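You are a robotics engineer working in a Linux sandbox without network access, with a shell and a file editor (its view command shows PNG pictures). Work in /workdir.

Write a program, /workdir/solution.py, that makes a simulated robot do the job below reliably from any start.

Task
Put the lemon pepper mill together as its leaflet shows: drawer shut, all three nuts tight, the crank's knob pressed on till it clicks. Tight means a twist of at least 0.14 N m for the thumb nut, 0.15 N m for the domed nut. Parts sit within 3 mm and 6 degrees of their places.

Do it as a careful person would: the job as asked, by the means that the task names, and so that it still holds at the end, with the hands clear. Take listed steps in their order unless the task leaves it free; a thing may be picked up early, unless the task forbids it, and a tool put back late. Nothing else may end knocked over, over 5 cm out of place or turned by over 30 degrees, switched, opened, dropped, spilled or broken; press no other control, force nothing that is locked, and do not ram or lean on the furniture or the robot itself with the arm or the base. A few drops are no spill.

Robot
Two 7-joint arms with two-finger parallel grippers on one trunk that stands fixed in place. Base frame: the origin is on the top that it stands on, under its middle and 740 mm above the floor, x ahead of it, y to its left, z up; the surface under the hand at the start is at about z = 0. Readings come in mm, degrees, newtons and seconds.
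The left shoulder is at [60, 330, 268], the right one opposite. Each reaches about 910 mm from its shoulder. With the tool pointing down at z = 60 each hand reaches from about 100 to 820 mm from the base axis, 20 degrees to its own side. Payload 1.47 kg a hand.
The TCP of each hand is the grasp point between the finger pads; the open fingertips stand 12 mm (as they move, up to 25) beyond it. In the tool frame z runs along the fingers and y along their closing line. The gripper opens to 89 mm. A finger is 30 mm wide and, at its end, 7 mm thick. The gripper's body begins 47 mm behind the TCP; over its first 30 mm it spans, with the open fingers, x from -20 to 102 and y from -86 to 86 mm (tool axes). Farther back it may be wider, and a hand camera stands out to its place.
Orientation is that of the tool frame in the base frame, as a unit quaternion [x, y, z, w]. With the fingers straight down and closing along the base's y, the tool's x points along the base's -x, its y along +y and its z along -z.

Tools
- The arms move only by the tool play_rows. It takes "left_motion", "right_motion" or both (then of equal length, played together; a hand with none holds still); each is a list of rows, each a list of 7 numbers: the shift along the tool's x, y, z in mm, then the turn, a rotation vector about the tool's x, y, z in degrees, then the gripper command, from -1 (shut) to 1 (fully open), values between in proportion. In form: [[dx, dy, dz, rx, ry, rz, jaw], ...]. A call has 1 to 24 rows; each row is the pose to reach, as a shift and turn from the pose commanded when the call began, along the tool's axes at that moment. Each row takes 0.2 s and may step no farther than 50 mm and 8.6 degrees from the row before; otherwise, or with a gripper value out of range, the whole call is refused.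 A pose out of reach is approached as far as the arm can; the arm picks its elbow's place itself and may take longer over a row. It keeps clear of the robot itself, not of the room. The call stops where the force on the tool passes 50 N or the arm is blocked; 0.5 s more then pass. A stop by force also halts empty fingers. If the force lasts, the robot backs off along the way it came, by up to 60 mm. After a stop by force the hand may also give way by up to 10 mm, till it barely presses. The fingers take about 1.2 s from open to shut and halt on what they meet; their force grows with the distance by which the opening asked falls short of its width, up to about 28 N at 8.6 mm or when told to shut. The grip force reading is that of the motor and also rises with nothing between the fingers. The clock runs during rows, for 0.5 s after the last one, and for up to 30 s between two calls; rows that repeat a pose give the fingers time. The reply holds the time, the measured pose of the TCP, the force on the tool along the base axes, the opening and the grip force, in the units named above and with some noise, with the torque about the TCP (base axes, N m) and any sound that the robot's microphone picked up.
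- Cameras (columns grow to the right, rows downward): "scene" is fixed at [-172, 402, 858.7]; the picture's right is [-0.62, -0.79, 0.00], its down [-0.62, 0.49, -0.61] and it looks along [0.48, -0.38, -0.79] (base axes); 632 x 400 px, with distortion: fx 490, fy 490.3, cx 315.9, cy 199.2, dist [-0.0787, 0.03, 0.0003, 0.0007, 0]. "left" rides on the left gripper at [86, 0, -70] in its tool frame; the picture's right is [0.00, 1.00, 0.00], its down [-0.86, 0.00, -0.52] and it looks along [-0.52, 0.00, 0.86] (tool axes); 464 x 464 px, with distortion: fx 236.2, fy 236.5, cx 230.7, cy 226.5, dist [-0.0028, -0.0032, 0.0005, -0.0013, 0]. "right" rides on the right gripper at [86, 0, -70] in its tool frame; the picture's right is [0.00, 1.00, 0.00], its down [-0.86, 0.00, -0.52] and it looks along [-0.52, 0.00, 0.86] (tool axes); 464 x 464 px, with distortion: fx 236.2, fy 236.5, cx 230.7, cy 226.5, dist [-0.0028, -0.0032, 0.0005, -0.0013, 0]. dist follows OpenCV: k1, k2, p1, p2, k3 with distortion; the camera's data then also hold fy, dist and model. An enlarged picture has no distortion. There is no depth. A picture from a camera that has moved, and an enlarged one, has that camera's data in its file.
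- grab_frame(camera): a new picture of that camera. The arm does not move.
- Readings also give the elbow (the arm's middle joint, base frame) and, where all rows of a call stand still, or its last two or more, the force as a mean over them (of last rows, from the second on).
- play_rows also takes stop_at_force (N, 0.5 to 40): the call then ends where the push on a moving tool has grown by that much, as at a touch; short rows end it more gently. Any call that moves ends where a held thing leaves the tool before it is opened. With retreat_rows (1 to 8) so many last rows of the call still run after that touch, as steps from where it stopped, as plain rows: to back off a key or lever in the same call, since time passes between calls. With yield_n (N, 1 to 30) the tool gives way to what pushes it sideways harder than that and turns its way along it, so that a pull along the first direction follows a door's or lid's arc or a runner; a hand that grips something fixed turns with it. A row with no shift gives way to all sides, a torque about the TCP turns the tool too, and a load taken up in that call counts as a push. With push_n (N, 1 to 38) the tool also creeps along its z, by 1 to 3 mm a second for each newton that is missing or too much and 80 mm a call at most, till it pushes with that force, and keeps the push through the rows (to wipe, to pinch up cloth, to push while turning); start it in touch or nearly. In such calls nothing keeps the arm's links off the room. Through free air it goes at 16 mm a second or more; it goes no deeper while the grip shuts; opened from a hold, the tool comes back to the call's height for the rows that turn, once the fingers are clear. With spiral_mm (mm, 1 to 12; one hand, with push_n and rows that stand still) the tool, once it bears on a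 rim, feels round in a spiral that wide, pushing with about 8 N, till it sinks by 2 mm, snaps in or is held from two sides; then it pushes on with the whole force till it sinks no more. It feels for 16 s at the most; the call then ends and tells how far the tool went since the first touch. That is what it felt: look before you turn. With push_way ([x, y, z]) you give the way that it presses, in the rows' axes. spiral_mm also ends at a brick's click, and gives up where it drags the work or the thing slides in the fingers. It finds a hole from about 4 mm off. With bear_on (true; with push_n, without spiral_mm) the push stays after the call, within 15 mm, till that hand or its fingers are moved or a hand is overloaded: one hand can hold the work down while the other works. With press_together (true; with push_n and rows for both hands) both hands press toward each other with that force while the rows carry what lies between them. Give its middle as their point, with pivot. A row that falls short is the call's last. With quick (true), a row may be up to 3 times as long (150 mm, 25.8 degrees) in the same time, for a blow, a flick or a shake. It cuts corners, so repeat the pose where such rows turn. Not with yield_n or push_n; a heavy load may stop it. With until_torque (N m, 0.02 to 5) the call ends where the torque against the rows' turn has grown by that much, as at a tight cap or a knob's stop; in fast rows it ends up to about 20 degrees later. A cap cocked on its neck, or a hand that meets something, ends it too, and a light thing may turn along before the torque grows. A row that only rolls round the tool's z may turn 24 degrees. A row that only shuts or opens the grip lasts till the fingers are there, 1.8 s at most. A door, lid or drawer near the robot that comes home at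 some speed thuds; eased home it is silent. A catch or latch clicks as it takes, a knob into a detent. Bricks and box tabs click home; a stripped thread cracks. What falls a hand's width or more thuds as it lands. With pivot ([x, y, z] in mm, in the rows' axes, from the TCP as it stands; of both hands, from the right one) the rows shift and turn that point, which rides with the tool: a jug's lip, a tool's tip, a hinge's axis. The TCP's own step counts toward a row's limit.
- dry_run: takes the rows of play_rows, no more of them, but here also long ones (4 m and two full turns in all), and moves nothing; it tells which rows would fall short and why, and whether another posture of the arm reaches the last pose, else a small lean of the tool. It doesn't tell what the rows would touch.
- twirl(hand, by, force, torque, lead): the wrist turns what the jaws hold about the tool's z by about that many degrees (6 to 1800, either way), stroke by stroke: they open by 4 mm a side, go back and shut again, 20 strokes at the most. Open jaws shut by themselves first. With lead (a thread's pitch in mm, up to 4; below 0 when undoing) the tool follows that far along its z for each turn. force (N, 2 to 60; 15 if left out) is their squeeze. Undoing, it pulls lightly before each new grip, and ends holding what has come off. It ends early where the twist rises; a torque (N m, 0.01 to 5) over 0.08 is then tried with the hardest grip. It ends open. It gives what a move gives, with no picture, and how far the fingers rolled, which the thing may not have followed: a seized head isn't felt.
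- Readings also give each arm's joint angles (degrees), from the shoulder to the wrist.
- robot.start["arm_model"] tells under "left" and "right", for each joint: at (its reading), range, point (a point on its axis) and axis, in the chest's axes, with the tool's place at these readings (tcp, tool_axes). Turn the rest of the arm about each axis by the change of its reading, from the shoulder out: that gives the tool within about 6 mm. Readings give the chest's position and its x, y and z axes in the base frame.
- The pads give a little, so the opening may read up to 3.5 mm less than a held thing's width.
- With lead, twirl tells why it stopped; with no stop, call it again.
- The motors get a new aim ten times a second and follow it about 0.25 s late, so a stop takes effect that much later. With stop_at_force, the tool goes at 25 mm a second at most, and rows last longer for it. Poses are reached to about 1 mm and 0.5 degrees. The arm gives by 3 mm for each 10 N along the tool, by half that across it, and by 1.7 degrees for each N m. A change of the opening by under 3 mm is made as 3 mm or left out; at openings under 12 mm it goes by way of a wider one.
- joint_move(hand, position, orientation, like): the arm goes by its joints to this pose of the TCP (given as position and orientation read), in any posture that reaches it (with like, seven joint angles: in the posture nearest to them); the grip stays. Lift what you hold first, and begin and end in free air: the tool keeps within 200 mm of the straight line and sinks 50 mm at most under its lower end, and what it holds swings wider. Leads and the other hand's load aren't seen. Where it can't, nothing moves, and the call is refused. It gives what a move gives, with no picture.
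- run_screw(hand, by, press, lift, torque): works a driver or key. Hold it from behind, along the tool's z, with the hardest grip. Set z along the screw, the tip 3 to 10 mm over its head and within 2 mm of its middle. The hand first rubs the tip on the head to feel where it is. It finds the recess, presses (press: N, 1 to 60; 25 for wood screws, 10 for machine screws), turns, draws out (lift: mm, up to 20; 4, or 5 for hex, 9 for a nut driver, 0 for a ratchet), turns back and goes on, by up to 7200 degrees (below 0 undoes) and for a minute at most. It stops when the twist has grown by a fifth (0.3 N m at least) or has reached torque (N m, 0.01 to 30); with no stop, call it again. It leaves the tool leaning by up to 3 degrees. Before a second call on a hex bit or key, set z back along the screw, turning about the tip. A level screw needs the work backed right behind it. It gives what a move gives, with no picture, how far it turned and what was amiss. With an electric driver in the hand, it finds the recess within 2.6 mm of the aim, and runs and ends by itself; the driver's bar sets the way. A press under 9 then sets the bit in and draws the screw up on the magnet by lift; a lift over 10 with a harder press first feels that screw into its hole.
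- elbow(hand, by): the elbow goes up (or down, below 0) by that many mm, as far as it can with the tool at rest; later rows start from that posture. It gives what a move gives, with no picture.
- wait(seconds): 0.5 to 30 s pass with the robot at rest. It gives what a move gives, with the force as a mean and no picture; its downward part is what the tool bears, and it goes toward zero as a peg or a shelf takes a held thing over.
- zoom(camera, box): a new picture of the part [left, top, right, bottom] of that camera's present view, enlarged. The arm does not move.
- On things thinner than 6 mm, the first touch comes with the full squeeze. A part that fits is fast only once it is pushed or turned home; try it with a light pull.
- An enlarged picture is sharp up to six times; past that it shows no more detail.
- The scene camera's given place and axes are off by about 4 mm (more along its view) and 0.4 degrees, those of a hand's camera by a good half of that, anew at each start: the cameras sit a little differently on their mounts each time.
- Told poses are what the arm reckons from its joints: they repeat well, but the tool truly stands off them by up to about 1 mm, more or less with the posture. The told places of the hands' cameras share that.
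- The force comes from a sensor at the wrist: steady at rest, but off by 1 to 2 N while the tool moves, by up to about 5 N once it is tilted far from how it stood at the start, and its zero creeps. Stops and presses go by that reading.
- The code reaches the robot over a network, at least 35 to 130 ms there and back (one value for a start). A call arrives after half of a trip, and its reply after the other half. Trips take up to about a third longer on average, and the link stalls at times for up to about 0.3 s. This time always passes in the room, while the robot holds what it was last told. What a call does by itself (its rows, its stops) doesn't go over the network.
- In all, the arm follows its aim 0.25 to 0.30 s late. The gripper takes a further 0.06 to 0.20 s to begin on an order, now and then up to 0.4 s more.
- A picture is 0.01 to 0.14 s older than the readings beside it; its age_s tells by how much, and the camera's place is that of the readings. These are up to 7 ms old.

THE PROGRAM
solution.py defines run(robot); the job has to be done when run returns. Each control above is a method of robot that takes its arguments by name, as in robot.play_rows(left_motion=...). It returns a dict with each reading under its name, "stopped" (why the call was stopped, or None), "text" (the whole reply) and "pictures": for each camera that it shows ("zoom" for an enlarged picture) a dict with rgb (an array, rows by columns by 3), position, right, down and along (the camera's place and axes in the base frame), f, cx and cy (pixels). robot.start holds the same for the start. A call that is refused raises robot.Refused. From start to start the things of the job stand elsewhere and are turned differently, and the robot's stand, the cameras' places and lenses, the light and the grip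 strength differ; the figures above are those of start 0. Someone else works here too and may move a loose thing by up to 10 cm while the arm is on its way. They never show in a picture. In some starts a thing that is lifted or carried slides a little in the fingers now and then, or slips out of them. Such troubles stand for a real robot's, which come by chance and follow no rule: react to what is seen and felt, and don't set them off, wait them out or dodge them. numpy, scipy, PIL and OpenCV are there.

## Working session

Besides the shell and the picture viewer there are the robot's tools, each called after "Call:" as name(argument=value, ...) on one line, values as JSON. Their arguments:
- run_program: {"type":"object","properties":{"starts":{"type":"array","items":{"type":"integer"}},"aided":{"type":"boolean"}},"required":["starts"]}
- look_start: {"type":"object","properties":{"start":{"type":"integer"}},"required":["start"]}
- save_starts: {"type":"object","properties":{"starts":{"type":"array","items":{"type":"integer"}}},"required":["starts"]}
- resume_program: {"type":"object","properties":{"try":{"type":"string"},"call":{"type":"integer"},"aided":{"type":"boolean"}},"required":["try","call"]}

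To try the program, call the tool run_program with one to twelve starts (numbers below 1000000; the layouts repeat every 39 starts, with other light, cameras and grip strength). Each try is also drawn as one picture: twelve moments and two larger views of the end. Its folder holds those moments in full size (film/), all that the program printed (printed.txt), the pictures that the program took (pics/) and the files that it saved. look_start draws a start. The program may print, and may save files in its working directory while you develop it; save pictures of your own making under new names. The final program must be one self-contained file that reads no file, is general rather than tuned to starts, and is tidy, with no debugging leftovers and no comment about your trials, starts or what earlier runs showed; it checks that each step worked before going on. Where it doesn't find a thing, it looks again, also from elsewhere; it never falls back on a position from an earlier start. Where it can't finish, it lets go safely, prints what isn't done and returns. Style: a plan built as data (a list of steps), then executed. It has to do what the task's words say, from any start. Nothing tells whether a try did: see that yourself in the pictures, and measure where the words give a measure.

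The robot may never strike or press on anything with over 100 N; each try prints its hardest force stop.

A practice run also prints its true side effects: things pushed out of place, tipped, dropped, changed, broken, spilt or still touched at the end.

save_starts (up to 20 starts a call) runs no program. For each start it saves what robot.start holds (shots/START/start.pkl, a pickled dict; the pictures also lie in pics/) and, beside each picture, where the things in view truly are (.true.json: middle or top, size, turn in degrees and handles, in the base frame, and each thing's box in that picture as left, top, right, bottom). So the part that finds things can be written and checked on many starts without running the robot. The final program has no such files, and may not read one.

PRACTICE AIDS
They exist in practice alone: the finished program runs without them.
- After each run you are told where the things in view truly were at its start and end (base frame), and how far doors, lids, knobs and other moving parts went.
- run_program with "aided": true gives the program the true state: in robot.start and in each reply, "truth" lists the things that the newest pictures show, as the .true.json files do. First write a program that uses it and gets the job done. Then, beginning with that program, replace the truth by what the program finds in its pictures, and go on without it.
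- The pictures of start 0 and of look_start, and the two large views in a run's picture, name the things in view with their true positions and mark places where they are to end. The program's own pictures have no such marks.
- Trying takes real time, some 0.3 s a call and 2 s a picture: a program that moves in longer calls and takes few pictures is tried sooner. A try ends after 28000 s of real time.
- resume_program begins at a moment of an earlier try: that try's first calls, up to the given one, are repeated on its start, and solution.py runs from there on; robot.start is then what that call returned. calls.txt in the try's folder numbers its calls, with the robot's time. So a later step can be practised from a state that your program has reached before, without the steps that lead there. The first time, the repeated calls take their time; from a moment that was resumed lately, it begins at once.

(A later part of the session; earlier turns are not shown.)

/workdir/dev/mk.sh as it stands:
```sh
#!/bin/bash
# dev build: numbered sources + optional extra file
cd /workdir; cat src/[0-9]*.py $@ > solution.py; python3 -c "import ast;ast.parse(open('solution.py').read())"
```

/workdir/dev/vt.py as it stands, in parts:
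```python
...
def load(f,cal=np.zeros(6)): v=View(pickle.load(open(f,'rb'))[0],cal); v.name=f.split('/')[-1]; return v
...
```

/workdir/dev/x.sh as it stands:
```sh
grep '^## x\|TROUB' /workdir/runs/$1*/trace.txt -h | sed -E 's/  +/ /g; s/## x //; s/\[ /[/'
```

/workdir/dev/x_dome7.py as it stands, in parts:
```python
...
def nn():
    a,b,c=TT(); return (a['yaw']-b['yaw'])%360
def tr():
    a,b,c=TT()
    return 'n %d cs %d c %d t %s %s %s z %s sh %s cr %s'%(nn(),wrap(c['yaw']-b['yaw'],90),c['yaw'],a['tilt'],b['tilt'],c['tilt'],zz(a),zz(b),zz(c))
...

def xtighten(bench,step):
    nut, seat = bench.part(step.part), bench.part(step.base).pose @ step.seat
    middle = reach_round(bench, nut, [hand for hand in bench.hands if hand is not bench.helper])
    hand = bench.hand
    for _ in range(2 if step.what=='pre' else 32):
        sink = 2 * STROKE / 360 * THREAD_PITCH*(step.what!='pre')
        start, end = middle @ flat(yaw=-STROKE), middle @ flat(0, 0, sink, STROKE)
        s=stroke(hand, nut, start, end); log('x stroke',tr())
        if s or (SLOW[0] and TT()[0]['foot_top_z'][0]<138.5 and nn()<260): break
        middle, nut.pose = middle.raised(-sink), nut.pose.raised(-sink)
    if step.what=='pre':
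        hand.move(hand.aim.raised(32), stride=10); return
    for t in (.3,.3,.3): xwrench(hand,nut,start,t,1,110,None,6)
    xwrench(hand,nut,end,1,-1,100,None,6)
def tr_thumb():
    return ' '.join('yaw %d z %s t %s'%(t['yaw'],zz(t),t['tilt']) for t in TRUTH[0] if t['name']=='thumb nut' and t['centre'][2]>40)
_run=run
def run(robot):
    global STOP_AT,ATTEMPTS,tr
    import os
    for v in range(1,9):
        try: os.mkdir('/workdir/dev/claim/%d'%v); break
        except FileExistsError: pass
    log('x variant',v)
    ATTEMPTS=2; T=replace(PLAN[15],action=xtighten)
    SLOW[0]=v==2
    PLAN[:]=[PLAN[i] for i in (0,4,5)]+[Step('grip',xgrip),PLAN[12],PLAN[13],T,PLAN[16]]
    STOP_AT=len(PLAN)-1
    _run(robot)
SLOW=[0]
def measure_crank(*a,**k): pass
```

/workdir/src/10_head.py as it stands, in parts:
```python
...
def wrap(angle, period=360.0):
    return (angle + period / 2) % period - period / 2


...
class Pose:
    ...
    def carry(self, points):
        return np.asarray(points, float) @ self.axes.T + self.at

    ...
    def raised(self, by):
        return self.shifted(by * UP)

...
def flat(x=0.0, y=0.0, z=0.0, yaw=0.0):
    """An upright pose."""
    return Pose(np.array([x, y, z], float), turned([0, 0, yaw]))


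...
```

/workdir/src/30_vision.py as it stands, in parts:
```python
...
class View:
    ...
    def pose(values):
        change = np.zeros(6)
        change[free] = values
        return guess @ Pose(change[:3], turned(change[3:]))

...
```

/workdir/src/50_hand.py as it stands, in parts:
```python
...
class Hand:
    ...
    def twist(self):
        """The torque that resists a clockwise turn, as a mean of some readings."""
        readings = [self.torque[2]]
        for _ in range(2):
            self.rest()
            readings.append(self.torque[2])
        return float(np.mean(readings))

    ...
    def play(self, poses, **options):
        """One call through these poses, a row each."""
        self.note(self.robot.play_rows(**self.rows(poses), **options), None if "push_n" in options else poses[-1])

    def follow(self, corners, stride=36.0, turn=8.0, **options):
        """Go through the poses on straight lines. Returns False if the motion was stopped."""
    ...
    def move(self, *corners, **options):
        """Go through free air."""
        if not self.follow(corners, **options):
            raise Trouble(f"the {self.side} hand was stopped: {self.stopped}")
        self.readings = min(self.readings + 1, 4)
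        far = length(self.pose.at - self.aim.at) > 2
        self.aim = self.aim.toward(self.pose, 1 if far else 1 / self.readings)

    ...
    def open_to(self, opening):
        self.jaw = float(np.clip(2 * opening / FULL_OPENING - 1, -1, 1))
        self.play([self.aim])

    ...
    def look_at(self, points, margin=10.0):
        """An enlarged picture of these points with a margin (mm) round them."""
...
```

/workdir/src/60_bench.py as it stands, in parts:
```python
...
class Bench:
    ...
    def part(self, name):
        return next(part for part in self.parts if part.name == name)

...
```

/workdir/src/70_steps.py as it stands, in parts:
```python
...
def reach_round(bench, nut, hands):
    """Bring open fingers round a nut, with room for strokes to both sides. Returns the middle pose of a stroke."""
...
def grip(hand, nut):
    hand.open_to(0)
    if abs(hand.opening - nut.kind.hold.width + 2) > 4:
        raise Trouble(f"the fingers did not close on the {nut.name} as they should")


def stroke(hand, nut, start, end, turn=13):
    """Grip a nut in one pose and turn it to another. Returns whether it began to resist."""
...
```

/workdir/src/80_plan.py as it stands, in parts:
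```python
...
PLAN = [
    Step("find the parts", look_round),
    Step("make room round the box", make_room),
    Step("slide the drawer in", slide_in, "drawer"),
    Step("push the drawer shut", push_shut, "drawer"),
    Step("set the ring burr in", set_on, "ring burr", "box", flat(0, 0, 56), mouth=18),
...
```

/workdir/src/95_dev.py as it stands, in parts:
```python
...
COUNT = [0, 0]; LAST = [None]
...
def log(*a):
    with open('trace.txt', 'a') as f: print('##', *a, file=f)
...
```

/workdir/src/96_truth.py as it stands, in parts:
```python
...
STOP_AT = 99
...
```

Call:
run_program(starts=[37,76,115], aided=true)

```text
start 37: the program ran to its end; ended at 692 s after 498 calls; force stops 0; side effects: pm shaft is still touched; pm crank is still touched; picture: runs/040_start37/film.png
truly, at the start (base frame, mm): mill box middle [289.0, 43.0, 44.0], turned -92.0 degrees; mill drawer middle [85.0, 182.0, 20.0], turned 53.0 degrees; ring burr middle [371.0, 348.0, 14.0], turned -160.0 degrees; burr shaft middle [289.0, 277.0, 46.0], turned 37.0 degrees; copper hopper middle [378.0, 224.0, 18.0], turned 83.0 degrees; setting collar middle [151.0, -14.0, 7.0], turned 61.0 degrees; crank middle [145.0, -102.0, 12.0], turned -15.0 degrees; thumb nut middle [253.0, -143.0, 8.0], turned 49.0 degrees; thumb nut middle [245.0, -75.0, 8.0], turned 145.0 degrees; domed nut middle [375.0, -27.0, 10.0], turned 98.0 degrees; crank knob middle [421.0, -78.0, 17.0], turned -57.0 degrees; leaflet middle [565.0, 43.0, 133.0], turned -90.0 degrees; juice glass middle [300.0, -360.0, 31.0], turned -90.0 degrees
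truly, at the end (base frame, mm): mill box middle [289.0, 43.0, 44.0], turned -92.0 degrees; mill drawer middle [85.0, 182.0, 20.0], turned 53.0 degrees; ring burr middle [289.0, 44.0, 70.0], turned -133.0 degrees; burr shaft middle [289.0, 42.0, 103.0], turned -137.0 degrees; copper hopper middle [378.0, 224.0, 18.0], turned 83.0 degrees; setting collar middle [151.0, -14.0, 7.0], turned 61.0 degrees; crank middle [262.0, 63.0, 139.0], turned 139.0 degrees; thumb nut middle [253.0, -143.0, 8.0], turned 49.0 degrees; thumb nut middle [245.0, -75.0, 8.0], turned 145.0 degrees; domed nut middle [289.0, 40.0, 148.0], turned 111.0 degrees; crank knob middle [421.0, -78.0, 17.0], turned -57.0 degrees; leaflet middle [565.0, 43.0, 133.0], turned -90.0 degrees; juice glass middle [300.0, -360.0, 31.0], turned -90.0 degrees

start 76: the program ran to its end; ended at 328 s after 227 calls; force stops 0; side effects: pm shaft is still touched; picture: runs/040_start76/film.png
truly, at the start (base frame, mm): mill box middle [289.0, 43.0, 44.0], turned -92.0 degrees; mill drawer middle [85.0, 182.0, 20.0], turned 53.0 degrees; ring burr middle [371.0, 348.0, 14.0], turned -160.0 degrees; burr shaft middle [289.0, 277.0, 46.0], turned 37.0 degrees; copper hopper middle [378.0, 224.0, 18.0], turned 83.0 degrees; setting collar middle [151.0, -14.0, 7.0], turned 61.0 degrees; crank middle [145.0, -102.0, 12.0], turned -15.0 degrees; thumb nut middle [253.0, -143.0, 8.0], turned 49.0 degrees; thumb nut middle [245.0, -75.0, 8.0], turned 145.0 degrees; domed nut middle [375.0, -27.0, 10.0], turned 98.0 degrees; crank knob middle [421.0, -78.0, 17.0], turned -57.0 degrees; leaflet middle [565.0, 43.0, 133.0], turned -90.0 degrees
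truly, at the end (base frame, mm): mill box middle [292.0, 85.0, 44.0], turned -93.0 degrees; mill drawer middle [85.0, 182.0, 20.0], turned 53.0 degrees; ring burr middle [293.0, 86.0, 70.0], turned -118.0 degrees; burr shaft middle [372.0, 445.0, 388.0], turned -69.0 degrees; copper hopper middle [378.0, 224.0, 18.0], turned 83.0 degrees; setting collar middle [151.0, -14.0, 7.0], turned 61.0 degrees; crank middle [72.0, -151.0, 12.0], turned -27.0 degrees; thumb nut middle [253.0, -143.0, 8.0], turned 49.0 degrees; thumb nut middle [245.0, -75.0, 8.0], turned 145.0 degrees; domed nut middle [375.0, -27.0, 10.0], turned 98.0 degrees; crank knob middle [421.0, -78.0, 17.0], turned -57.0 degrees
Trying to set the crank on: the crank is not where it was.
Trying to set the crank on: the crank is not where it was.
Not done: set the crank on; set the domed nut on; tighten the domed nut; free the crank.

start 115: the program ran to its end; ended at 658 s after 494 calls; force stops 0; side effects: pm shaft is still touched; pm crank is still touched; picture: runs/040_start115/film.png
truly, at the start (base frame, mm): mill box middle [289.0, 43.0, 44.0], turned -92.0 degrees; mill drawer middle [85.0, 182.0, 20.0], turned 53.0 degrees; ring burr middle [371.0, 349.0, 14.0], turned -160.0 degrees; burr shaft middle [289.0, 277.0, 46.0], turned 37.0 degrees; copper hopper middle [378.0, 224.0, 18.0], turned 83.0 degrees; setting collar middle [151.0, -14.0, 7.0], turned 61.0 degrees; crank middle [145.0, -102.0, 12.0], turned -15.0 degrees; thumb nut middle [253.0, -143.0, 8.0], turned 49.0 degrees; thumb nut middle [245.0, -75.0, 8.0], turned 145.0 degrees; domed nut middle [375.0, -27.0, 10.0], turned 98.0 degrees; crank knob middle [421.0, -78.0, 17.0], turned -57.0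 degrees; leaflet middle [565.0, 43.0, 133.0], turned -90.0 degrees; juice glass middle [300.0, -360.0, 31.0], turned -90.0 degrees
truly, at the end (base frame, mm): mill box middle [289.0, 43.0, 44.0], turned -92.0 degrees; mill drawer middle [85.0, 182.0, 20.0], turned 53.0 degrees; ring burr middle [290.0, 44.0, 70.0], turned -128.0 degrees; burr shaft middle [290.0, 43.0, 103.0], turned 3.0 degrees; copper hopper middle [378.0, 224.0, 18.0], turned 83.0 degrees; setting collar middle [151.0, -14.0, 7.0], turned 61.0 degrees; crank middle [288.0, 8.0, 137.0], turned -92.0 degrees; thumb nut middle [253.0, -143.0, 8.0], turned 49.0 degrees; thumb nut middle [245.0, -75.0, 8.0], turned 145.0 degrees; domed nut middle [290.0, 42.0, 148.0], turned -125.0 degrees; crank knob middle [421.0, -78.0, 17.0], turned -57.0 degrees; leaflet middle [565.0, 43.0, 133.0], turned -90.0 degrees; juice glass middle [300.0, -360.0, 31.0], turned -90.0 degrees
```

```bash
cd /workdir; for s in 37 76 115; do dev/x.sh 040_start$s | sed -E 's/ \[[^]]*\]//; s/ sh [0-9/]+//; s/ cr [0-9/]+//' | awk 'NR==1||NR>13' | head -62 | paste - - ; cat runs/040_start$s/printed.txt; done
```

```text
variant 3	stroke n 22 cs 0 c -92 t 0 0 5 z 139/149/159
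stroke n 252 cs -1 c -93 t 0 0 3 z 139/149/158	stroke n 121 cs -1 c -93 t 0 0 2 z 138/148/158
stroke n 351 cs -1 c -93 t 0 0 1 z 138/148/158	stroke n 274 cs -4 c -96 t 0 0 1 z 138/148/157
grip n 274 cs -4 c -96 t 0 0 1 z 138/148/157	6 -0.00 0.02 22.3 n 275 cs -4 c -96 t 0 0 1 z 138/148/157
12 0.04 0.02 22.3 n 269 cs -4 c -96 t 0 0 1 z 138/148/158	18 0.01 0.02 22.3 n 264 cs -4 c -96 t 0 0 1 z 138/148/158
24 -0.01 -0.02 22.1 n 258 cs -4 c -96 t 0 0 1 z 138/148/157	30 0.03 0.02 22.1 n 252 cs -4 c -96 t 0 0 1 z 138/148/158
36 0.01 -0.02 22.1 n 246 cs -4 c -96 t 0 0 1 z 138/148/157	42 0.03 0.02 22.1 n 240 cs -4 c -96 t 0 0 1 z 138/148/158
48 -0.02 -0.01 22.1 n 234 cs -4 c -96 t 0 0 1 z 138/148/157	54 -0.01 -0.01 22.1 n 228 cs -4 c -96 t 1 1 1 z 138/148/158
60 0.04 0.04 22.1 n 222 cs -4 c -96 t 1 0 1 z 138/148/158	66 0.03 0.01 22.1 n 216 cs -4 c -96 t 1 1 1 z 138/148/158
72 -0.00 -0.02 22.1 n 210 cs -4 c -96 t 1 1 1 z 138/148/158	78 0.02 -0.02 22.1 n 204 cs -4 c -96 t 1 1 1 z 138/148/158
84 0.03 -0.00 22.1 n 198 cs -4 c -96 t 1 1 1 z 138/148/158	90 0.05 0.04 22.1 n 192 cs -4 c -96 t 1 1 1 z 138/148/158
96 -0.02 -0.00 22.1 n 186 cs -4 c -96 t 1 1 1 z 138/148/158	102 0.05 0.02 22.1 n 180 cs -4 c -96 t 0 0 1 z 138/148/158
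108 0.03 0.04 22.1 n 174 cs -5 c -97 t 1 1 1 z 138/148/158	open n 174 cs -5 c -97 t 1 1 1 z 138/147/157
grip n 173 cs -5 c -96 t 1 1 1 z 138/147/157	6 0.04 -0.00 23.9 n 167 cs -6 c -97 t 1 1 1 z 137/147/157
12 0.12 0.12 23.9 n 164 cs -5 c -97 t 1 1 1 z 137/147/157	18 0.04 0.03 23.2 n 164 cs -5 c -97 t 1 1 1 z 137/147/157
24 -0.02 -0.04 22.3 n 165 cs -6 c -97 t 1 1 1 z 137/147/157	30 0.19 0.14 22.3 n 164 cs -5 c -99 t 1 1 1 z 137/147/157
36 0.14 0.08 22.3 n 164 cs -5 c -105 t 1 1 1 z 137/147/158	42 0.10 0.06 22.1 n 164 cs -5 c -111 t 1 1 1 z 137/148/158
48 0.15 0.08 22.1 n 164 cs -5 c -117 t 1 1 1 z 137/148/158	54 0.20 0.12 22.1 n 164 cs -5 c -123 t 1 1 2 z 137/148/158
60 0.13 0.12 22.1 n 163 cs -5 c -128 t 2 1 2 z 137/148/158	66 0.15 0.12 22.1 n 163 cs -6 c -135 t 2 2 2 z 137/148/158
72 0.11 0.01 22.1 n 163 cs -6 c -141 t 2 2 2 z 137/148/158	78 0.14 0.06 22.1 n 163 cs -6 c -147 t 2 2 2 z 137/148/158
84 0.18 0.16 22.1 n 164 cs -6 c -153 t 1 1 2 z 137/148/158	90 0.19 0.16 22.1 n 164 cs -5 c -158 t 1 1 1 z 137/148/158
96 0.14 0.10 22.1 n 164 cs -6 c -165 t 1 1 1 z 137/148/158	102 0.10 0.02 22.1 n 164 cs -6 c -171 t 1 1 1 z 137/148/158
108 0.14 0.07 22.1 n 164 cs -6 c -177 t 1 1 1 z 137/148/158	open n 164 cs -5 c -176 t 1 1 1 z 137/148/158
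grip n 164 cs -6 c -177 t 1 1 1 z 137/148/158	6 0.05 0.04 23.7 n 164 cs -6 c -177 t 1 1 1 z 137/148/158
12 -0.01 -0.01 22.8 n 164 cs -6 c -177 t 1 1 1 z 137/148/158	18 0.15 0.12 22.3 n 163 cs -6 c -178 t 1 1 1 z 137/148/158
24 0.15 0.14 22.1 n 164 cs -6 c 176 t 1 1 1 z 137/148/158	30 0.17 0.15 22.1 n 164 cs -6 c 170 t 1 1 1 z 137/148/158
36 0.14 0.08 22.1 n 164 cs -6 c 164 t 1 1 1 z 137/148/158	42 0.11 0.03 22.1 n 164 cs -6 c 158 t 2 2 2 z 137/148/158
48 0.17 0.12 22.1 n 164 cs -5 c 153 t 2 2 2 z 137/148/158	54 0.23 0.17 22.1 n 164 cs -4 c 149 t 2 2 2 z 137/148/158
60 0.22 0.17 22.3 n 164 cs -2 c 145 t 2 2 2 z 137/148/158	66 0.18 0.16 22.3 n 164 cs 2 c 143 t 2 2 2 z 137/148/158
72 0.18 0.17 22.3 n 164 cs 7 c 142 t 2 2 2 z 137/148/158	78 0.30 0.24 22.3 n 164 cs 8 c 138 t 2 3 3 z 137/148/158
84 0.35 0.34 23.2 n 163 cs 9 c 138 t 3 3 3 z 137/148/158	open n 164 cs 9 c 139 t 3 3 3 z 137/148/159
variant 1	
Trying to set the crank on: the crank is not where it was.
Trying to set the crank on: the crank is not where it was.
Not done: set the crank on; set the domed nut on; tighten the domed nut; free the crank.
variant 2	stroke n 11 cs -1 c -87 t 0 0 5 z 139/149/159
stroke n 236 cs -1 c -87 t 0 0 3 z 139/148/158	stroke n 100 cs 0 c -86 t 0 0 3 z 138/148/158
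grip n 95 cs 0 c -86 t 0 0 3 z 138/148/158	6 0.01 0.01 22.1 n 89 cs 0 c -86 t 0 0 3 z 138/148/158
12 -0.02 0.03 22.1 n 83 cs 0 c -85 t 0 0 3 z 139/148/158	18 -0.01 0.00 22.1 n 77 cs 0 c -85 t 0 0 3 z 138/148/158
24 0.03 -0.02 22.1 n 71 cs 0 c -85 t 0 0 3 z 138/148/158	30 0.02 -0.04 22.1 n 65 cs 0 c -85 t 0 0 3 z 138/148/158
36 0.01 -0.01 22.1 n 59 cs 0 c -85 t 0 0 3 z 138/148/158	42 -0.03 -0.03 22.1 n 53 cs 0 c -85 t 0 0 3 z 138/148/158
48 0.02 -0.01 22.1 n 46 cs 0 c -85 t 0 0 3 z 138/148/158	54 0.02 0.03 22.1 n 41 cs 0 c -85 t 0 0 3 z 138/148/158
60 0.00 -0.02 22.1 n 35 cs 0 c -85 t 0 0 3 z 138/148/158	66 0.03 -0.01 22.1 n 29 cs 0 c -85 t 0 0 2 z 138/148/158
72 0.03 -0.01 22.1 n 23 cs 0 c -85 t 0 0 2 z 138/148/158	78 0.02 -0.03 22.1 n 17 cs 0 c -85 t 0 0 2 z 138/148/158
84 0.00 -0.02 22.1 n 11 cs 0 c -85 t 0 0 2 z 138/148/158	90 0.02 -0.01 22.1 n 5 cs 0 c -85 t 0 0 2 z 138/148/158
96 0.02 0.03 22.1 n 359 cs -1 c -86 t 0 0 2 z 139/148/158	102 0.03 -0.02 22.1 n 353 cs 0 c -85 t 0 0 2 z 138/148/158
108 -0.01 -0.03 22.1 n 347 cs 0 c -85 t 0 0 2 z 138/148/158	open n 347 cs 0 c -85 t 0 0 2 z 138/148/158
grip n 347 cs 0 c -85 t 0 0 2 z 138/148/158	6 -0.00 0.01 24.0 n 341 cs 0 c -85 t 0 0 2 z 138/148/158
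12 0.04 -0.00 24.0 n 335 cs 0 c -85 t 0 0 2 z 138/148/158	18 0.01 -0.02 24.0 n 329 cs 0 c -85 t 0 0 2 z 138/148/158
24 0.01 -0.01 24.0 n 324 cs 0 c -85 t 0 0 2 z 138/148/158	30 0.03 -0.01 24.0 n 318 cs 0 c -85 t 0 0 2 z 138/148/158
36 -0.00 -0.01 24.0 n 312 cs 0 c -85 t 0 0 2 z 138/148/158	42 0.03 -0.02 24.0 n 306 cs 0 c -85 t 0 0 2 z 138/148/158
48 -0.01 0.03 24.0 n 301 cs 0 c -85 t 0 0 2 z 138/148/158	54 0.01 0.01 24.0 n 295 cs 0 c -85 t 0 0 2 z 138/148/158
60 0.04 -0.02 24.0 n 289 cs 0 c -85 t 0 0 2 z 138/148/158	66 -0.00 0.03 24.0 n 283 cs 0 c -85 t 0 0 2 z 138/148/158
72 0.05 0.01 24.0 n 277 cs 0 c -85 t 0 0 2 z 138/148/158	78 0.03 -0.01 23.7 n 271 cs 0 c -85 t 0 0 2 z 138/148/158
84 0.03 -0.00 23.7 n 265 cs -1 c -86 t 0 0 2 z 138/148/158	90 0.05 -0.00 23.7 n 260 cs -1 c -86 t 0 0 2 z 138/148/158
96 0.05 0.04 23.7 n 254 cs -1 c -86 t 0 0 2 z 138/148/157	102 0.03 -0.00 23.7 n 248 cs -1 c -86 t 0 0 2 z 138/148/157
108 0.05 -0.03 23.7 n 242 cs -1 c -86 t 0 0 2 z 138/148/157	open n 242 cs -1 c -86 t 0 0 2 z 138/148/158
grip n 242 cs -1 c -86 t 1 0 2 z 138/148/158	6 0.04 0.02 23.7 n 236 cs -1 c -86 t 1 1 2 z 138/148/158
12 0.04 0.04 23.7 n 230 cs -1 c -86 t 1 1 2 z 138/148/158	18 0.04 0.02 23.7 n 223 cs -1 c -86 t 1 1 2 z 138/148/157
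24 0.05 0.04 23.7 n 217 cs -1 c -86 t 1 1 2 z 138/148/157	30 0.04 0.03 23.7 n 211 cs -1 c -86 t 1 1 1 z 138/147/157
36 0.05 -0.01 23.7 n 205 cs -1 c -86 t 1 1 1 z 138/147/157	42 0.04 0.03 23.7 n 199 cs -1 c -86 t 1 1 1 z 138/147/157
48 0.06 0.01 23.7 n 193 cs -1 c -86 t 1 1 1 z 138/147/157	54 0.04 0.03 23.7 n 187 cs -1 c -86 t 1 1 1 z 137/147/157
60 0.04 0.05 23.7 n 181 cs -1 c -86 t 1 1 1 z 137/147/157	66 0.09 0.07 23.7 n 176 cs -3 c -89 t 1 1 1 z 137/147/157
72 0.06 0.05 23.7 n 171 cs -7 c -94 t 1 1 1 z 137/147/158	78 0.04 -0.01 23.7 n 165 cs -7 c -94 t 1 1 1 z 137/147/158
84 0.04 0.01 23.7 n 159 cs -7 c -94 t 1 1 1 z 137/147/158	90 0.00 0.03 23.7 n 152 cs -7 c -94 t 1 1 1 z 137/147/158
96 0.05 -0.01 23.7 n 146 cs -7 c -94 t 1 1 1 z 137/147/158	102 0.03 -0.01 23.7 n 140 cs -7 c -94 t 1 1 1 z 137/147/158
```

```bash
cd /workdir && for s in 115 37; do dev/x.sh 040_start$s | sed -E 's/ \[[^]]*\]//; s/ sh [0-9/]+//' | awk 'NR<14||NR>74' | paste - - ; done; python3 - <<'E'
import pickle,glob
for r in ('040_start37','040_start115','039_start115','035_start37','039_start37'):
    for f in sorted(glob.glob('runs/%s/v*.pkl'%r))[-2:]:
        T={t['name']:t for t in pickle.load(open(f,'rb'))['truth']}
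        print(f,(T['domed nut']['yaw']-T['burr shaft']['yaw'])%360,T['domed nut']['foot_top_z'],T['thumb nut'])
E
```

```text
variant 2	choices 14
stroke n 56 cs 0 c -87 t 0 0 6 z 143/153/163 cr 118/134/151	stroke n 282 cs 0 c -87 t 0 0 6 z 143/153/162 cr 118/134/151
stroke n 146 cs 0 c -87 t 0 0 6 z 142/152/162 cr 118/134/151	stroke n 11 cs 0 c -87 t 0 0 6 z 142/152/162 cr 118/134/151
stroke n 237 cs 0 c -87 t 0 0 6 z 142/151/161 cr 118/134/151	stroke n 101 cs 0 c -87 t 0 0 6 z 141/151/161 cr 118/134/151
stroke n 327 cs 0 c -87 t 0 0 6 z 141/151/161 cr 118/134/151	stroke n 192 cs 0 c -87 t 0 0 6 z 141/150/160 cr 118/134/151
stroke n 56 cs 0 c -87 t 0 0 6 z 140/150/160 cr 118/134/151	stroke n 281 cs 1 c -86 t 0 0 6 z 140/150/159 cr 118/134/151
stroke n 146 cs 0 c -86 t 0 0 6 z 139/149/159 cr 118/134/151	108 0.07 0.07 23.7 n 134 cs -7 c -94 t 1 1 1 z 137/147/158 cr 124/136/149
open n 134 cs -7 c -94 t 1 1 1 z 137/147/158 cr 124/136/149	grip n 134 cs -6 c -93 t 1 1 1 z 137/147/158 cr 124/136/149
6 -0.05 0.03 23.7 n 140 cs -6 c -93 t 1 1 1 z 137/147/158 cr 124/136/149	12 -0.06 -0.01 23.7 n 146 cs -6 c -93 t 1 1 1 z 137/147/158 cr 124/136/149
18 -0.05 0.02 23.7 n 152 cs -6 c -93 t 1 1 1 z 137/147/158 cr 124/136/149	24 -0.03 0.01 23.7 n 158 cs -6 c -93 t 1 1 1 z 137/147/158 cr 124/136/149
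30 -0.04 -0.02 23.7 n 165 cs -6 c -93 t 1 1 1 z 137/148/158 cr 124/136/149	36 -0.03 0.00 23.7 n 171 cs -6 c -93 t 1 1 1 z 137/148/158 cr 124/136/149
42 -0.04 0.01 23.7 n 177 cs -6 c -93 t 1 1 1 z 137/148/158 cr 124/136/149	48 -0.05 -0.04 23.7 n 183 cs -6 c -93 t 1 1 1 z 137/148/158 cr 124/136/149
54 -0.04 -0.01 23.7 n 189 cs -6 c -93 t 1 1 1 z 138/148/158 cr 124/136/149	60 -0.02 -0.02 23.7 n 195 cs -6 c -93 t 1 1 1 z 137/148/158 cr 124/136/149
66 -0.03 -0.01 23.7 n 201 cs -5 c -92 t 1 1 1 z 138/148/158 cr 124/137/149	72 -0.03 0.01 23.7 n 207 cs -5 c -92 t 1 1 1 z 137/148/158 cr 124/137/149
78 -0.01 -0.03 23.7 n 213 cs -5 c -92 t 1 1 1 z 138/148/158 cr 124/137/149	84 -0.03 0.01 23.7 n 219 cs -5 c -92 t 1 1 1 z 138/148/158 cr 124/137/149
90 -0.03 0.00 23.7 n 226 cs -5 c -92 t 1 1 1 z 138/148/158 cr 124/137/149	96 -0.02 -0.02 23.7 n 232 cs -5 c -92 t 1 1 1 z 138/148/158 cr 124/137/149
open n 232 cs -5 c -92 t 1 1 1 z 138/148/158 cr 124/137/149	
variant 3	choices 14
stroke n 42 cs 0 c -92 t 0 0 6 z 143/153/163 cr 118/134/151	stroke n 272 cs 0 c -92 t 0 0 6 z 143/153/162 cr 118/134/151
stroke n 142 cs 0 c -92 t 0 0 6 z 142/152/162 cr 118/134/151	stroke n 17 cs 0 c -92 t 0 0 6 z 142/152/162 cr 118/134/151
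stroke n 241 cs 0 c -92 t 0 0 6 z 142/151/161 cr 118/134/151	stroke n 106 cs 0 c -92 t 0 0 6 z 141/151/161 cr 118/134/151
stroke n 331 cs 0 c -92 t 0 0 6 z 141/151/161 cr 118/134/151	stroke n 196 cs 0 c -92 t 0 0 6 z 141/150/160 cr 118/134/151
stroke n 62 cs 0 c -92 t 0 0 6 z 140/150/160 cr 118/134/151	stroke n 288 cs 0 c -92 t 0 0 6 z 140/150/159 cr 118/134/151
stroke n 153 cs 0 c -92 t 0 0 6 z 139/149/159 cr 118/134/151	grip n 164 cs 9 c 139 t 3 3 3 z 137/148/158 cr 125/138/152
6 0.06 0.05 22.8 n 163 cs 8 c 139 t 2 2 2 z 137/148/158 cr 125/138/152	12 -0.05 -0.01 22.8 n 167 cs 8 c 139 t 2 2 2 z 137/148/158 cr 125/138/152
18 -0.03 0.03 22.3 n 172 cs 7 c 139 t 2 2 2 z 137/148/158 cr 125/138/151	24 0.00 0.03 22.3 n 178 cs 7 c 139 t 2 2 2 z 137/148/158 cr 125/138/151
30 -0.05 -0.04 22.3 n 184 cs 7 c 139 t 2 2 2 z 137/148/158 cr 125/138/151	36 -0.01 -0.01 22.3 n 190 cs 7 c 139 t 2 2 2 z 137/148/158 cr 125/138/151
42 0.01 0.04 22.3 n 195 cs 7 c 139 t 2 2 2 z 137/148/158 cr 125/138/151	48 -0.04 0.00 22.3 n 201 cs 7 c 139 t 2 2 2 z 137/148/158 cr 125/138/151
54 -0.04 0.01 22.3 n 208 cs 7 c 139 t 2 2 2 z 138/148/158 cr 125/138/151	60 -0.05 0.01 22.3 n 213 cs 7 c 139 t 2 2 2 z 138/148/158 cr 125/138/151
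66 -0.04 0.00 22.3 n 219 cs 7 c 139 t 2 2 2 z 138/148/158 cr 125/138/151	72 -0.04 0.00 22.3 n 224 cs 6 c 139 t 2 2 2 z 138/148/158 cr 125/138/151
78 -0.04 -0.02 22.1 n 230 cs 6 c 139 t 2 2 2 z 138/148/158 cr 125/138/151	84 -0.03 -0.03 22.1 n 236 cs 6 c 139 t 2 2 2 z 138/148/158 cr 125/138/151
90 -0.04 -0.03 22.1 n 242 cs 6 c 139 t 2 2 2 z 138/148/158 cr 125/138/151	96 -0.04 -0.03 22.1 n 248 cs 6 c 139 t 2 2 2 z 138/148/158 cr 125/139/152
open n 248 cs 6 c 139 t 2 2 2 z 138/148/158 cr 125/139/152	
runs/040_start37/v044_measure.pkl 172.0 [143.0, 163.0] {'name': 'thumb nut', 'centre': [245.0, -75.0, 8.0], 'size': [22.0, 22.0, 16.0], 'yaw': 145.0, 'tilt': 0, 'foot_top_z': [0.0, 16.0]}
runs/040_start37/v045_measure.pkl 172.0 [143.0, 163.0] {'name': 'thumb nut', 'centre': [245.0, -75.0, 8.0], 'size': [22.0, 22.0, 16.0], 'yaw': 145.0, 'tilt': 0, 'foot_top_z': [0.0, 16.0]}
runs/040_start115/v043_measure.pkl 183.0 [143.0, 163.0] {'name': 'thumb nut', 'centre': [245.0, -75.0, 8.0], 'size': [22.0, 22.0, 16.0], 'yaw': 145.0, 'tilt': 0, 'foot_top_z': [0.0, 16.0]}
runs/040_start115/v044_measure.pkl 183.0 [143.0, 163.0] {'name': 'thumb nut', 'centre': [245.0, -75.0, 8.0], 'size': [22.0, 22.0, 16.0], 'yaw': 145.0, 'tilt': 0, 'foot_top_z': [0.0, 16.0]}
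runs/039_start115/v039_measure.pkl 68.0 [143.0, 163.0] {'name': 'thumb nut', 'centre': [245.0, -75.0, 8.0], 'size': [22.0, 22.0, 16.0], 'yaw': 145.0, 'tilt': 0, 'foot_top_z': [0.0, 16.0]}
runs/039_start115/v040_measure.pkl 49.0 [143.0, 163.0] {'name': 'thumb nut', 'centre': [245.0, -75.0, 8.0], 'size': [22.0, 22.0, 16.0], 'yaw': 145.0, 'tilt': 0, 'foot_top_z': [0.0, 16.0]}
runs/035_start37/v038_measure.pkl 68.0 [143.0, 163.0] {'name': 'thumb nut', 'centre': [245.0, -75.0, 8.0], 'size': [22.0, 22.0, 16.0], 'yaw': 145.0, 'tilt': 0, 'foot_top_z': [0.0, 16.0]}
runs/035_start37/v039_measure.pkl 67.0 [143.0, 163.0] {'name': 'thumb nut', 'centre': [245.0, -75.0, 8.0], 'size': [22.0, 22.0, 16.0], 'yaw': 145.0, 'tilt': 0, 'foot_top_z': [0.0, 16.0]}
runs/039_start37/v043_measure.pkl 61.0 [0.0, 20.0] {'name': 'thumb nut', 'centre': [286.0, -19.0, 92.0], 'size': [22.0, 22.0, 16.0], 'yaw': 173.0, 'tilt': 0, 'foot_top_z': [84.0, 100.0]}
runs/039_start37/v044_measure.pkl 61.0 [0.0, 20.0] {'name': 'thumb nut', 'centre': [286.0, -19.0, 92.0], 'size': [22.0, 22.0, 16.0], 'yaw': 173.0, 'tilt': 0, 'foot_top_z': [84.0, 100.0]}
```

```bash
cd /workdir && rm -rf dev/claim; mkdir dev/claim; python3 - <<'E'
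s=open('dev/x_dome7.py').read()
a=s.index('def xtighten'); b=s.index('def tr_thumb')
s=s[:a]+'''def xtighten(bench,step):
    nut, seat = bench.part(step.part), bench.part(step.base).pose @ step.seat
    middle = reach_round(bench, nut, [hand for hand in bench.hands if hand is not bench.helper])
    hand = bench.hand
    S=dict(total=0,last=nn())
    P=seat.carry([[0,0,-14],[0,0,14]])
    def pic(tag):
        bench.helper.look_at(P,6); log('x pic',COUNT[0],tag,total(),hand.force,hand.pose.at[2],tr())
    def total():
        S['total']+=wrap(S['last']-nn()); S['last']=nn(); return S['total']
    def mid(): return middle.raised(4-min(6,total()/360))
    def go(to):
        for _ in range(20):
            if total()>to-8: break
            by=min(130,to-total()); m=mid(); hand.move(m@flat(yaw=hand.aim.yaw*0+wrap(m.yaw-hand.aim.yaw)))
            stroke(hand,nut,m@flat(yaw=-65),m@flat(0,0,by/360,by-65)); total()
    pic('start'); go(1500)
    hand.move(mid()); grip(hand,nut); a=hand.aim; pic('grip')
    for dz in (1,3,5,-3,0):
        hand.play([a.raised(dz)]*3); pic('pull %d'%dz)
    hand.open_to(32); pic('open')
    go(1900)
    for k in range(5):
        m=mid(); hand.move(m@flat(yaw=-65)); idle=hand.twist(); grip(hand,nut)
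        if k==3: m=m.raised(-7); hand.play([m@flat(yaw=-65)]*3)
        if k==4: m=m.raised(3); hand.play([m@flat(yaw=-65)]*3)
        for turn in range(-45,66,22):
            hand.follow([m@flat(yaw=turn)],turn=4); t=hand.torque[2]-idle
            pic('%d %d T %.2f'%(k,turn,t))
        hand.play([mid()@flat(yaw=65)]*2); hand.open_to(32); pic('open')
'''+s[b:]
s=s.replace("    STOP_AT=len","    if v==1: del PLAN[4]\n    STOP_AT=len")
open('dev/x_dome8.py','w').write(s)
E
dev/mk.sh dev/x_dome8.py; tail -22 dev/x_dome8.py
```

```text
        for turn in range(-45,66,22):
            hand.follow([m@flat(yaw=turn)],turn=4); t=hand.torque[2]-idle
            pic('%d %d T %.2f'%(k,turn,t))
        hand.play([mid()@flat(yaw=65)]*2); hand.open_to(32); pic('open')
def tr_thumb():
    return ' '.join('yaw %d z %s t %s'%(t['yaw'],zz(t),t['tilt']) for t in TRUTH[0] if t['name']=='thumb nut' and t['centre'][2]>40)
_run=run
def run(robot):
    global STOP_AT,ATTEMPTS,tr
    import os
    for v in range(1,9):
        try: os.mkdir('/workdir/dev/claim/%d'%v); break
        except FileExistsError: pass
    log('x variant',v)
    ATTEMPTS=2; T=replace(PLAN[15],action=xtighten)
    SLOW[0]=v==2
    PLAN[:]=[PLAN[i] for i in (0,4,5)]+[Step('grip',xgrip),PLAN[12],PLAN[13],T,PLAN[16]]
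    if v==1: del PLAN[4]
    STOP_AT=len(PLAN)-1
    _run(robot)
SLOW=[0]
def measure_crank(*a,**k): pass
```

Call:
run_program(starts=[37,115,154,193], aided=true)

```text
start 37: the program ran to its end; ended at 679 s after 513 calls; force stops 0; side effects: pm shaft is still touched; pm crank is still touched; picture: runs/041_start37/film.png
truly, at the start (base frame, mm): mill box middle [289.0, 43.0, 44.0], turned -92.0 degrees; mill drawer middle [85.0, 182.0, 20.0], turned 53.0 degrees; ring burr middle [371.0, 348.0, 14.0], turned -160.0 degrees; burr shaft middle [289.0, 277.0, 46.0], turned 37.0 degrees; copper hopper middle [378.0, 224.0, 18.0], turned 83.0 degrees; setting collar middle [151.0, -14.0, 7.0], turned 61.0 degrees; crank middle [145.0, -102.0, 12.0], turned -15.0 degrees; thumb nut middle [253.0, -143.0, 8.0], turned 49.0 degrees; thumb nut middle [245.0, -75.0, 8.0], turned 145.0 degrees; domed nut middle [375.0, -27.0, 10.0], turned 98.0 degrees; crank knob middle [421.0, -78.0, 17.0], turned -57.0 degrees; leaflet middle [565.0, 43.0, 133.0], turned -90.0 degrees; juice glass middle [300.0, -360.0, 31.0], turned -90.0 degrees
truly, at the end (base frame, mm): mill box middle [289.0, 43.0, 44.0], turned -92.0 degrees; mill drawer middle [85.0, 182.0, 20.0], turned 53.0 degrees; ring burr middle [289.0, 43.0, 70.0], turned -133.0 degrees; burr shaft middle [289.0, 42.0, 103.0], turned -122.0 degrees; copper hopper middle [378.0, 224.0, 18.0], turned 83.0 degrees; setting collar middle [151.0, -14.0, 7.0], turned 61.0 degrees; crank middle [262.0, 63.0, 138.0], turned 141.0 degrees; thumb nut middle [253.0, -143.0, 8.0], turned 49.0 degrees; thumb nut middle [245.0, -75.0, 8.0], turned 145.0 degrees; domed nut middle [289.0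, 40.0, 147.0], turned -130.0 degrees; crank knob middle [421.0, -78.0, 17.0], turned -57.0 degrees; leaflet middle [565.0, 43.0, 133.0], turned -90.0 degrees; juice glass middle [300.0, -360.0, 31.0], turned -90.0 degrees

start 115: the program ran to its end; ended at 678 s after 503 calls; force stops 0; side effects: pm shaft is still touched; pm crank is still touched; picture: runs/041_start115/film.png
truly, at the start (base frame, mm): mill box middle [289.0, 43.0, 44.0], turned -92.0 degrees; mill drawer middle [85.0, 182.0, 20.0], turned 53.0 degrees; ring burr middle [371.0, 349.0, 14.0], turned -160.0 degrees; burr shaft middle [289.0, 277.0, 46.0], turned 37.0 degrees; copper hopper middle [378.0, 224.0, 18.0], turned 83.0 degrees; setting collar middle [151.0, -14.0, 7.0], turned 61.0 degrees; crank middle [145.0, -102.0, 12.0], turned -15.0 degrees; thumb nut middle [253.0, -143.0, 8.0], turned 49.0 degrees; thumb nut middle [245.0, -75.0, 8.0], turned 145.0 degrees; domed nut middle [375.0, -27.0, 10.0], turned 98.0 degrees; crank knob middle [421.0, -78.0, 17.0], turned -57.0 degrees; leaflet middle [565.0, 43.0, 133.0], turned -90.0 degrees; juice glass middle [300.0, -360.0, 31.0], turned -90.0 degrees
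truly, at the end (base frame, mm): mill box middle [289.0, 43.0, 44.0], turned -92.0 degrees; mill drawer middle [85.0, 182.0, 20.0], turned 53.0 degrees; ring burr middle [290.0, 44.0, 70.0], turned -133.0 degrees; burr shaft middle [290.0, 43.0, 103.0], turned -116.0 degrees; copper hopper middle [378.0, 224.0, 18.0], turned 83.0 degrees; setting collar middle [151.0, -14.0, 7.0], turned 61.0 degrees; crank middle [260.0, 61.0, 138.0], turned 148.0 degrees; thumb nut middle [253.0, -143.0, 8.0], turned 49.0 degrees; thumb nut middle [245.0, -75.0, 8.0], turned 145.0 degrees; domed nut middle [290.0, 42.0, 148.0], turned -167.0 degrees; crank knob middle [421.0, -78.0, 17.0], turned -57.0 degrees; leaflet middle [565.0, 43.0, 133.0], turned -90.0 degrees; juice glass middle [300.0, -360.0, 31.0], turned -90.0 degrees

start 154: the program ran to its end; ended at 696 s after 507 calls; force stops 0; side effects: pm shaft is still touched; pm crank is still touched; picture: runs/041_start154/film.png
truly, at the start (base frame, mm): mill box middle [289.0, 43.0, 44.0], turned -92.0 degrees; mill drawer middle [85.0, 182.0, 20.0], turned 53.0 degrees; ring burr middle [371.0, 349.0, 14.0], turned -160.0 degrees; burr shaft middle [289.0, 277.0, 46.0], turned 37.0 degrees; copper hopper middle [378.0, 224.0, 18.0], turned 83.0 degrees; setting collar middle [151.0, -14.0, 7.0], turned 61.0 degrees; crank middle [145.0, -102.0, 12.0], turned -15.0 degrees; thumb nut middle [253.0, -143.0, 8.0], turned 49.0 degrees; thumb nut middle [245.0, -75.0, 8.0], turned 145.0 degrees; domed nut middle [375.0, -27.0, 10.0], turned 98.0 degrees; crank knob middle [421.0, -78.0, 17.0], turned -57.0 degrees; leaflet middle [565.0, 43.0, 133.0], turned -90.0 degrees; juice glass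 middle [300.0, -360.0, 31.0], turned -90.0 degrees
truly, at the end (base frame, mm): mill box middle [289.0, 43.0, 44.0], turned -92.0 degrees; mill drawer middle [85.0, 182.0, 20.0], turned 53.0 degrees; ring burr middle [289.0, 44.0, 70.0], turned -119.0 degrees; burr shaft middle [289.0, 42.0, 103.0], turned -122.0 degrees; copper hopper middle [378.0, 224.0, 18.0], turned 83.0 degrees; setting collar middle [151.0, -14.0, 7.0], turned 61.0 degrees; crank middle [262.0, 62.0, 138.0], turned 141.0 degrees; thumb nut middle [253.0, -143.0, 8.0], turned 49.0 degrees; thumb nut middle [245.0, -75.0, 8.0], turned 145.0 degrees; domed nut middle [289.0, 40.0, 147.0], turned -130.0 degrees; crank knob middle [421.0, -78.0, 17.0], turned -57.0 degrees; leaflet middle [565.0, 43.0, 133.0], turned -90.0 degrees; juice glass middle [300.0, -360.0, 31.0], turned -90.0 degrees

start 193: the program ran to its end; ended at 335 s after 217 calls; force stops 0; side effects: none; picture: runs/041_start193/film.png
truly, at the start (base frame, mm): mill box middle [289.0, 43.0, 44.0], turned -92.0 degrees; mill drawer middle [85.0, 182.0, 20.0], turned 53.0 degrees; ring burr middle [371.0, 348.0, 14.0], turned -160.0 degrees; burr shaft middle [289.0, 277.0, 46.0], turned 37.0 degrees; copper hopper middle [378.0, 224.0, 18.0], turned 83.0 degrees; setting collar middle [151.0, -14.0, 7.0], turned 61.0 degrees; crank middle [145.0, -102.0, 12.0], turned -15.0 degrees; thumb nut middle [253.0, -143.0, 8.0], turned 49.0 degrees; thumb nut middle [245.0, -75.0, 8.0], turned 145.0 degrees; domed nut middle [375.0, -27.0, 10.0], turned 98.0 degrees; crank knob middle [421.0, -78.0, 17.0], turned -57.0 degrees; leaflet middle [565.0, 43.0, 133.0], turned -90.0 degrees; juice glass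 middle [300.0, -360.0, 31.0], turned -90.0 degrees
truly, at the end (base frame, mm): mill box middle [289.0, 43.0, 44.0], turned -92.0 degrees; mill drawer middle [85.0, 182.0, 20.0], turned 53.0 degrees; ring burr middle [448.0, 317.0, 14.0], turned 11.0 degrees; burr shaft middle [289.0, 277.0, 46.0], turned 37.0 degrees; copper hopper middle [378.0, 224.0, 18.0], turned 83.0 degrees; setting collar middle [151.0, -14.0, 7.0], turned 61.0 degrees; crank middle [145.0, -102.0, 12.0], turned -15.0 degrees; thumb nut middle [253.0, -143.0, 8.0], turned 49.0 degrees; thumb nut middle [245.0, -75.0, 8.0], turned 145.0 degrees; domed nut middle [375.0, -27.0, 10.0], turned 98.0 degrees; crank knob middle [421.0, -78.0, 17.0], turned -57.0 degrees
Trying to set the ring burr in: the left hand was stopped: stopped in row 7 (left hand): the held thing left the tool; the commanded pose is now the measured one.
Trying to set the ring burr in: the ring burr is not where it was.
Not done: set the ring burr in; set the shaft in; grip; set the domed nut on; tighten the domed nut; free the crank.
```

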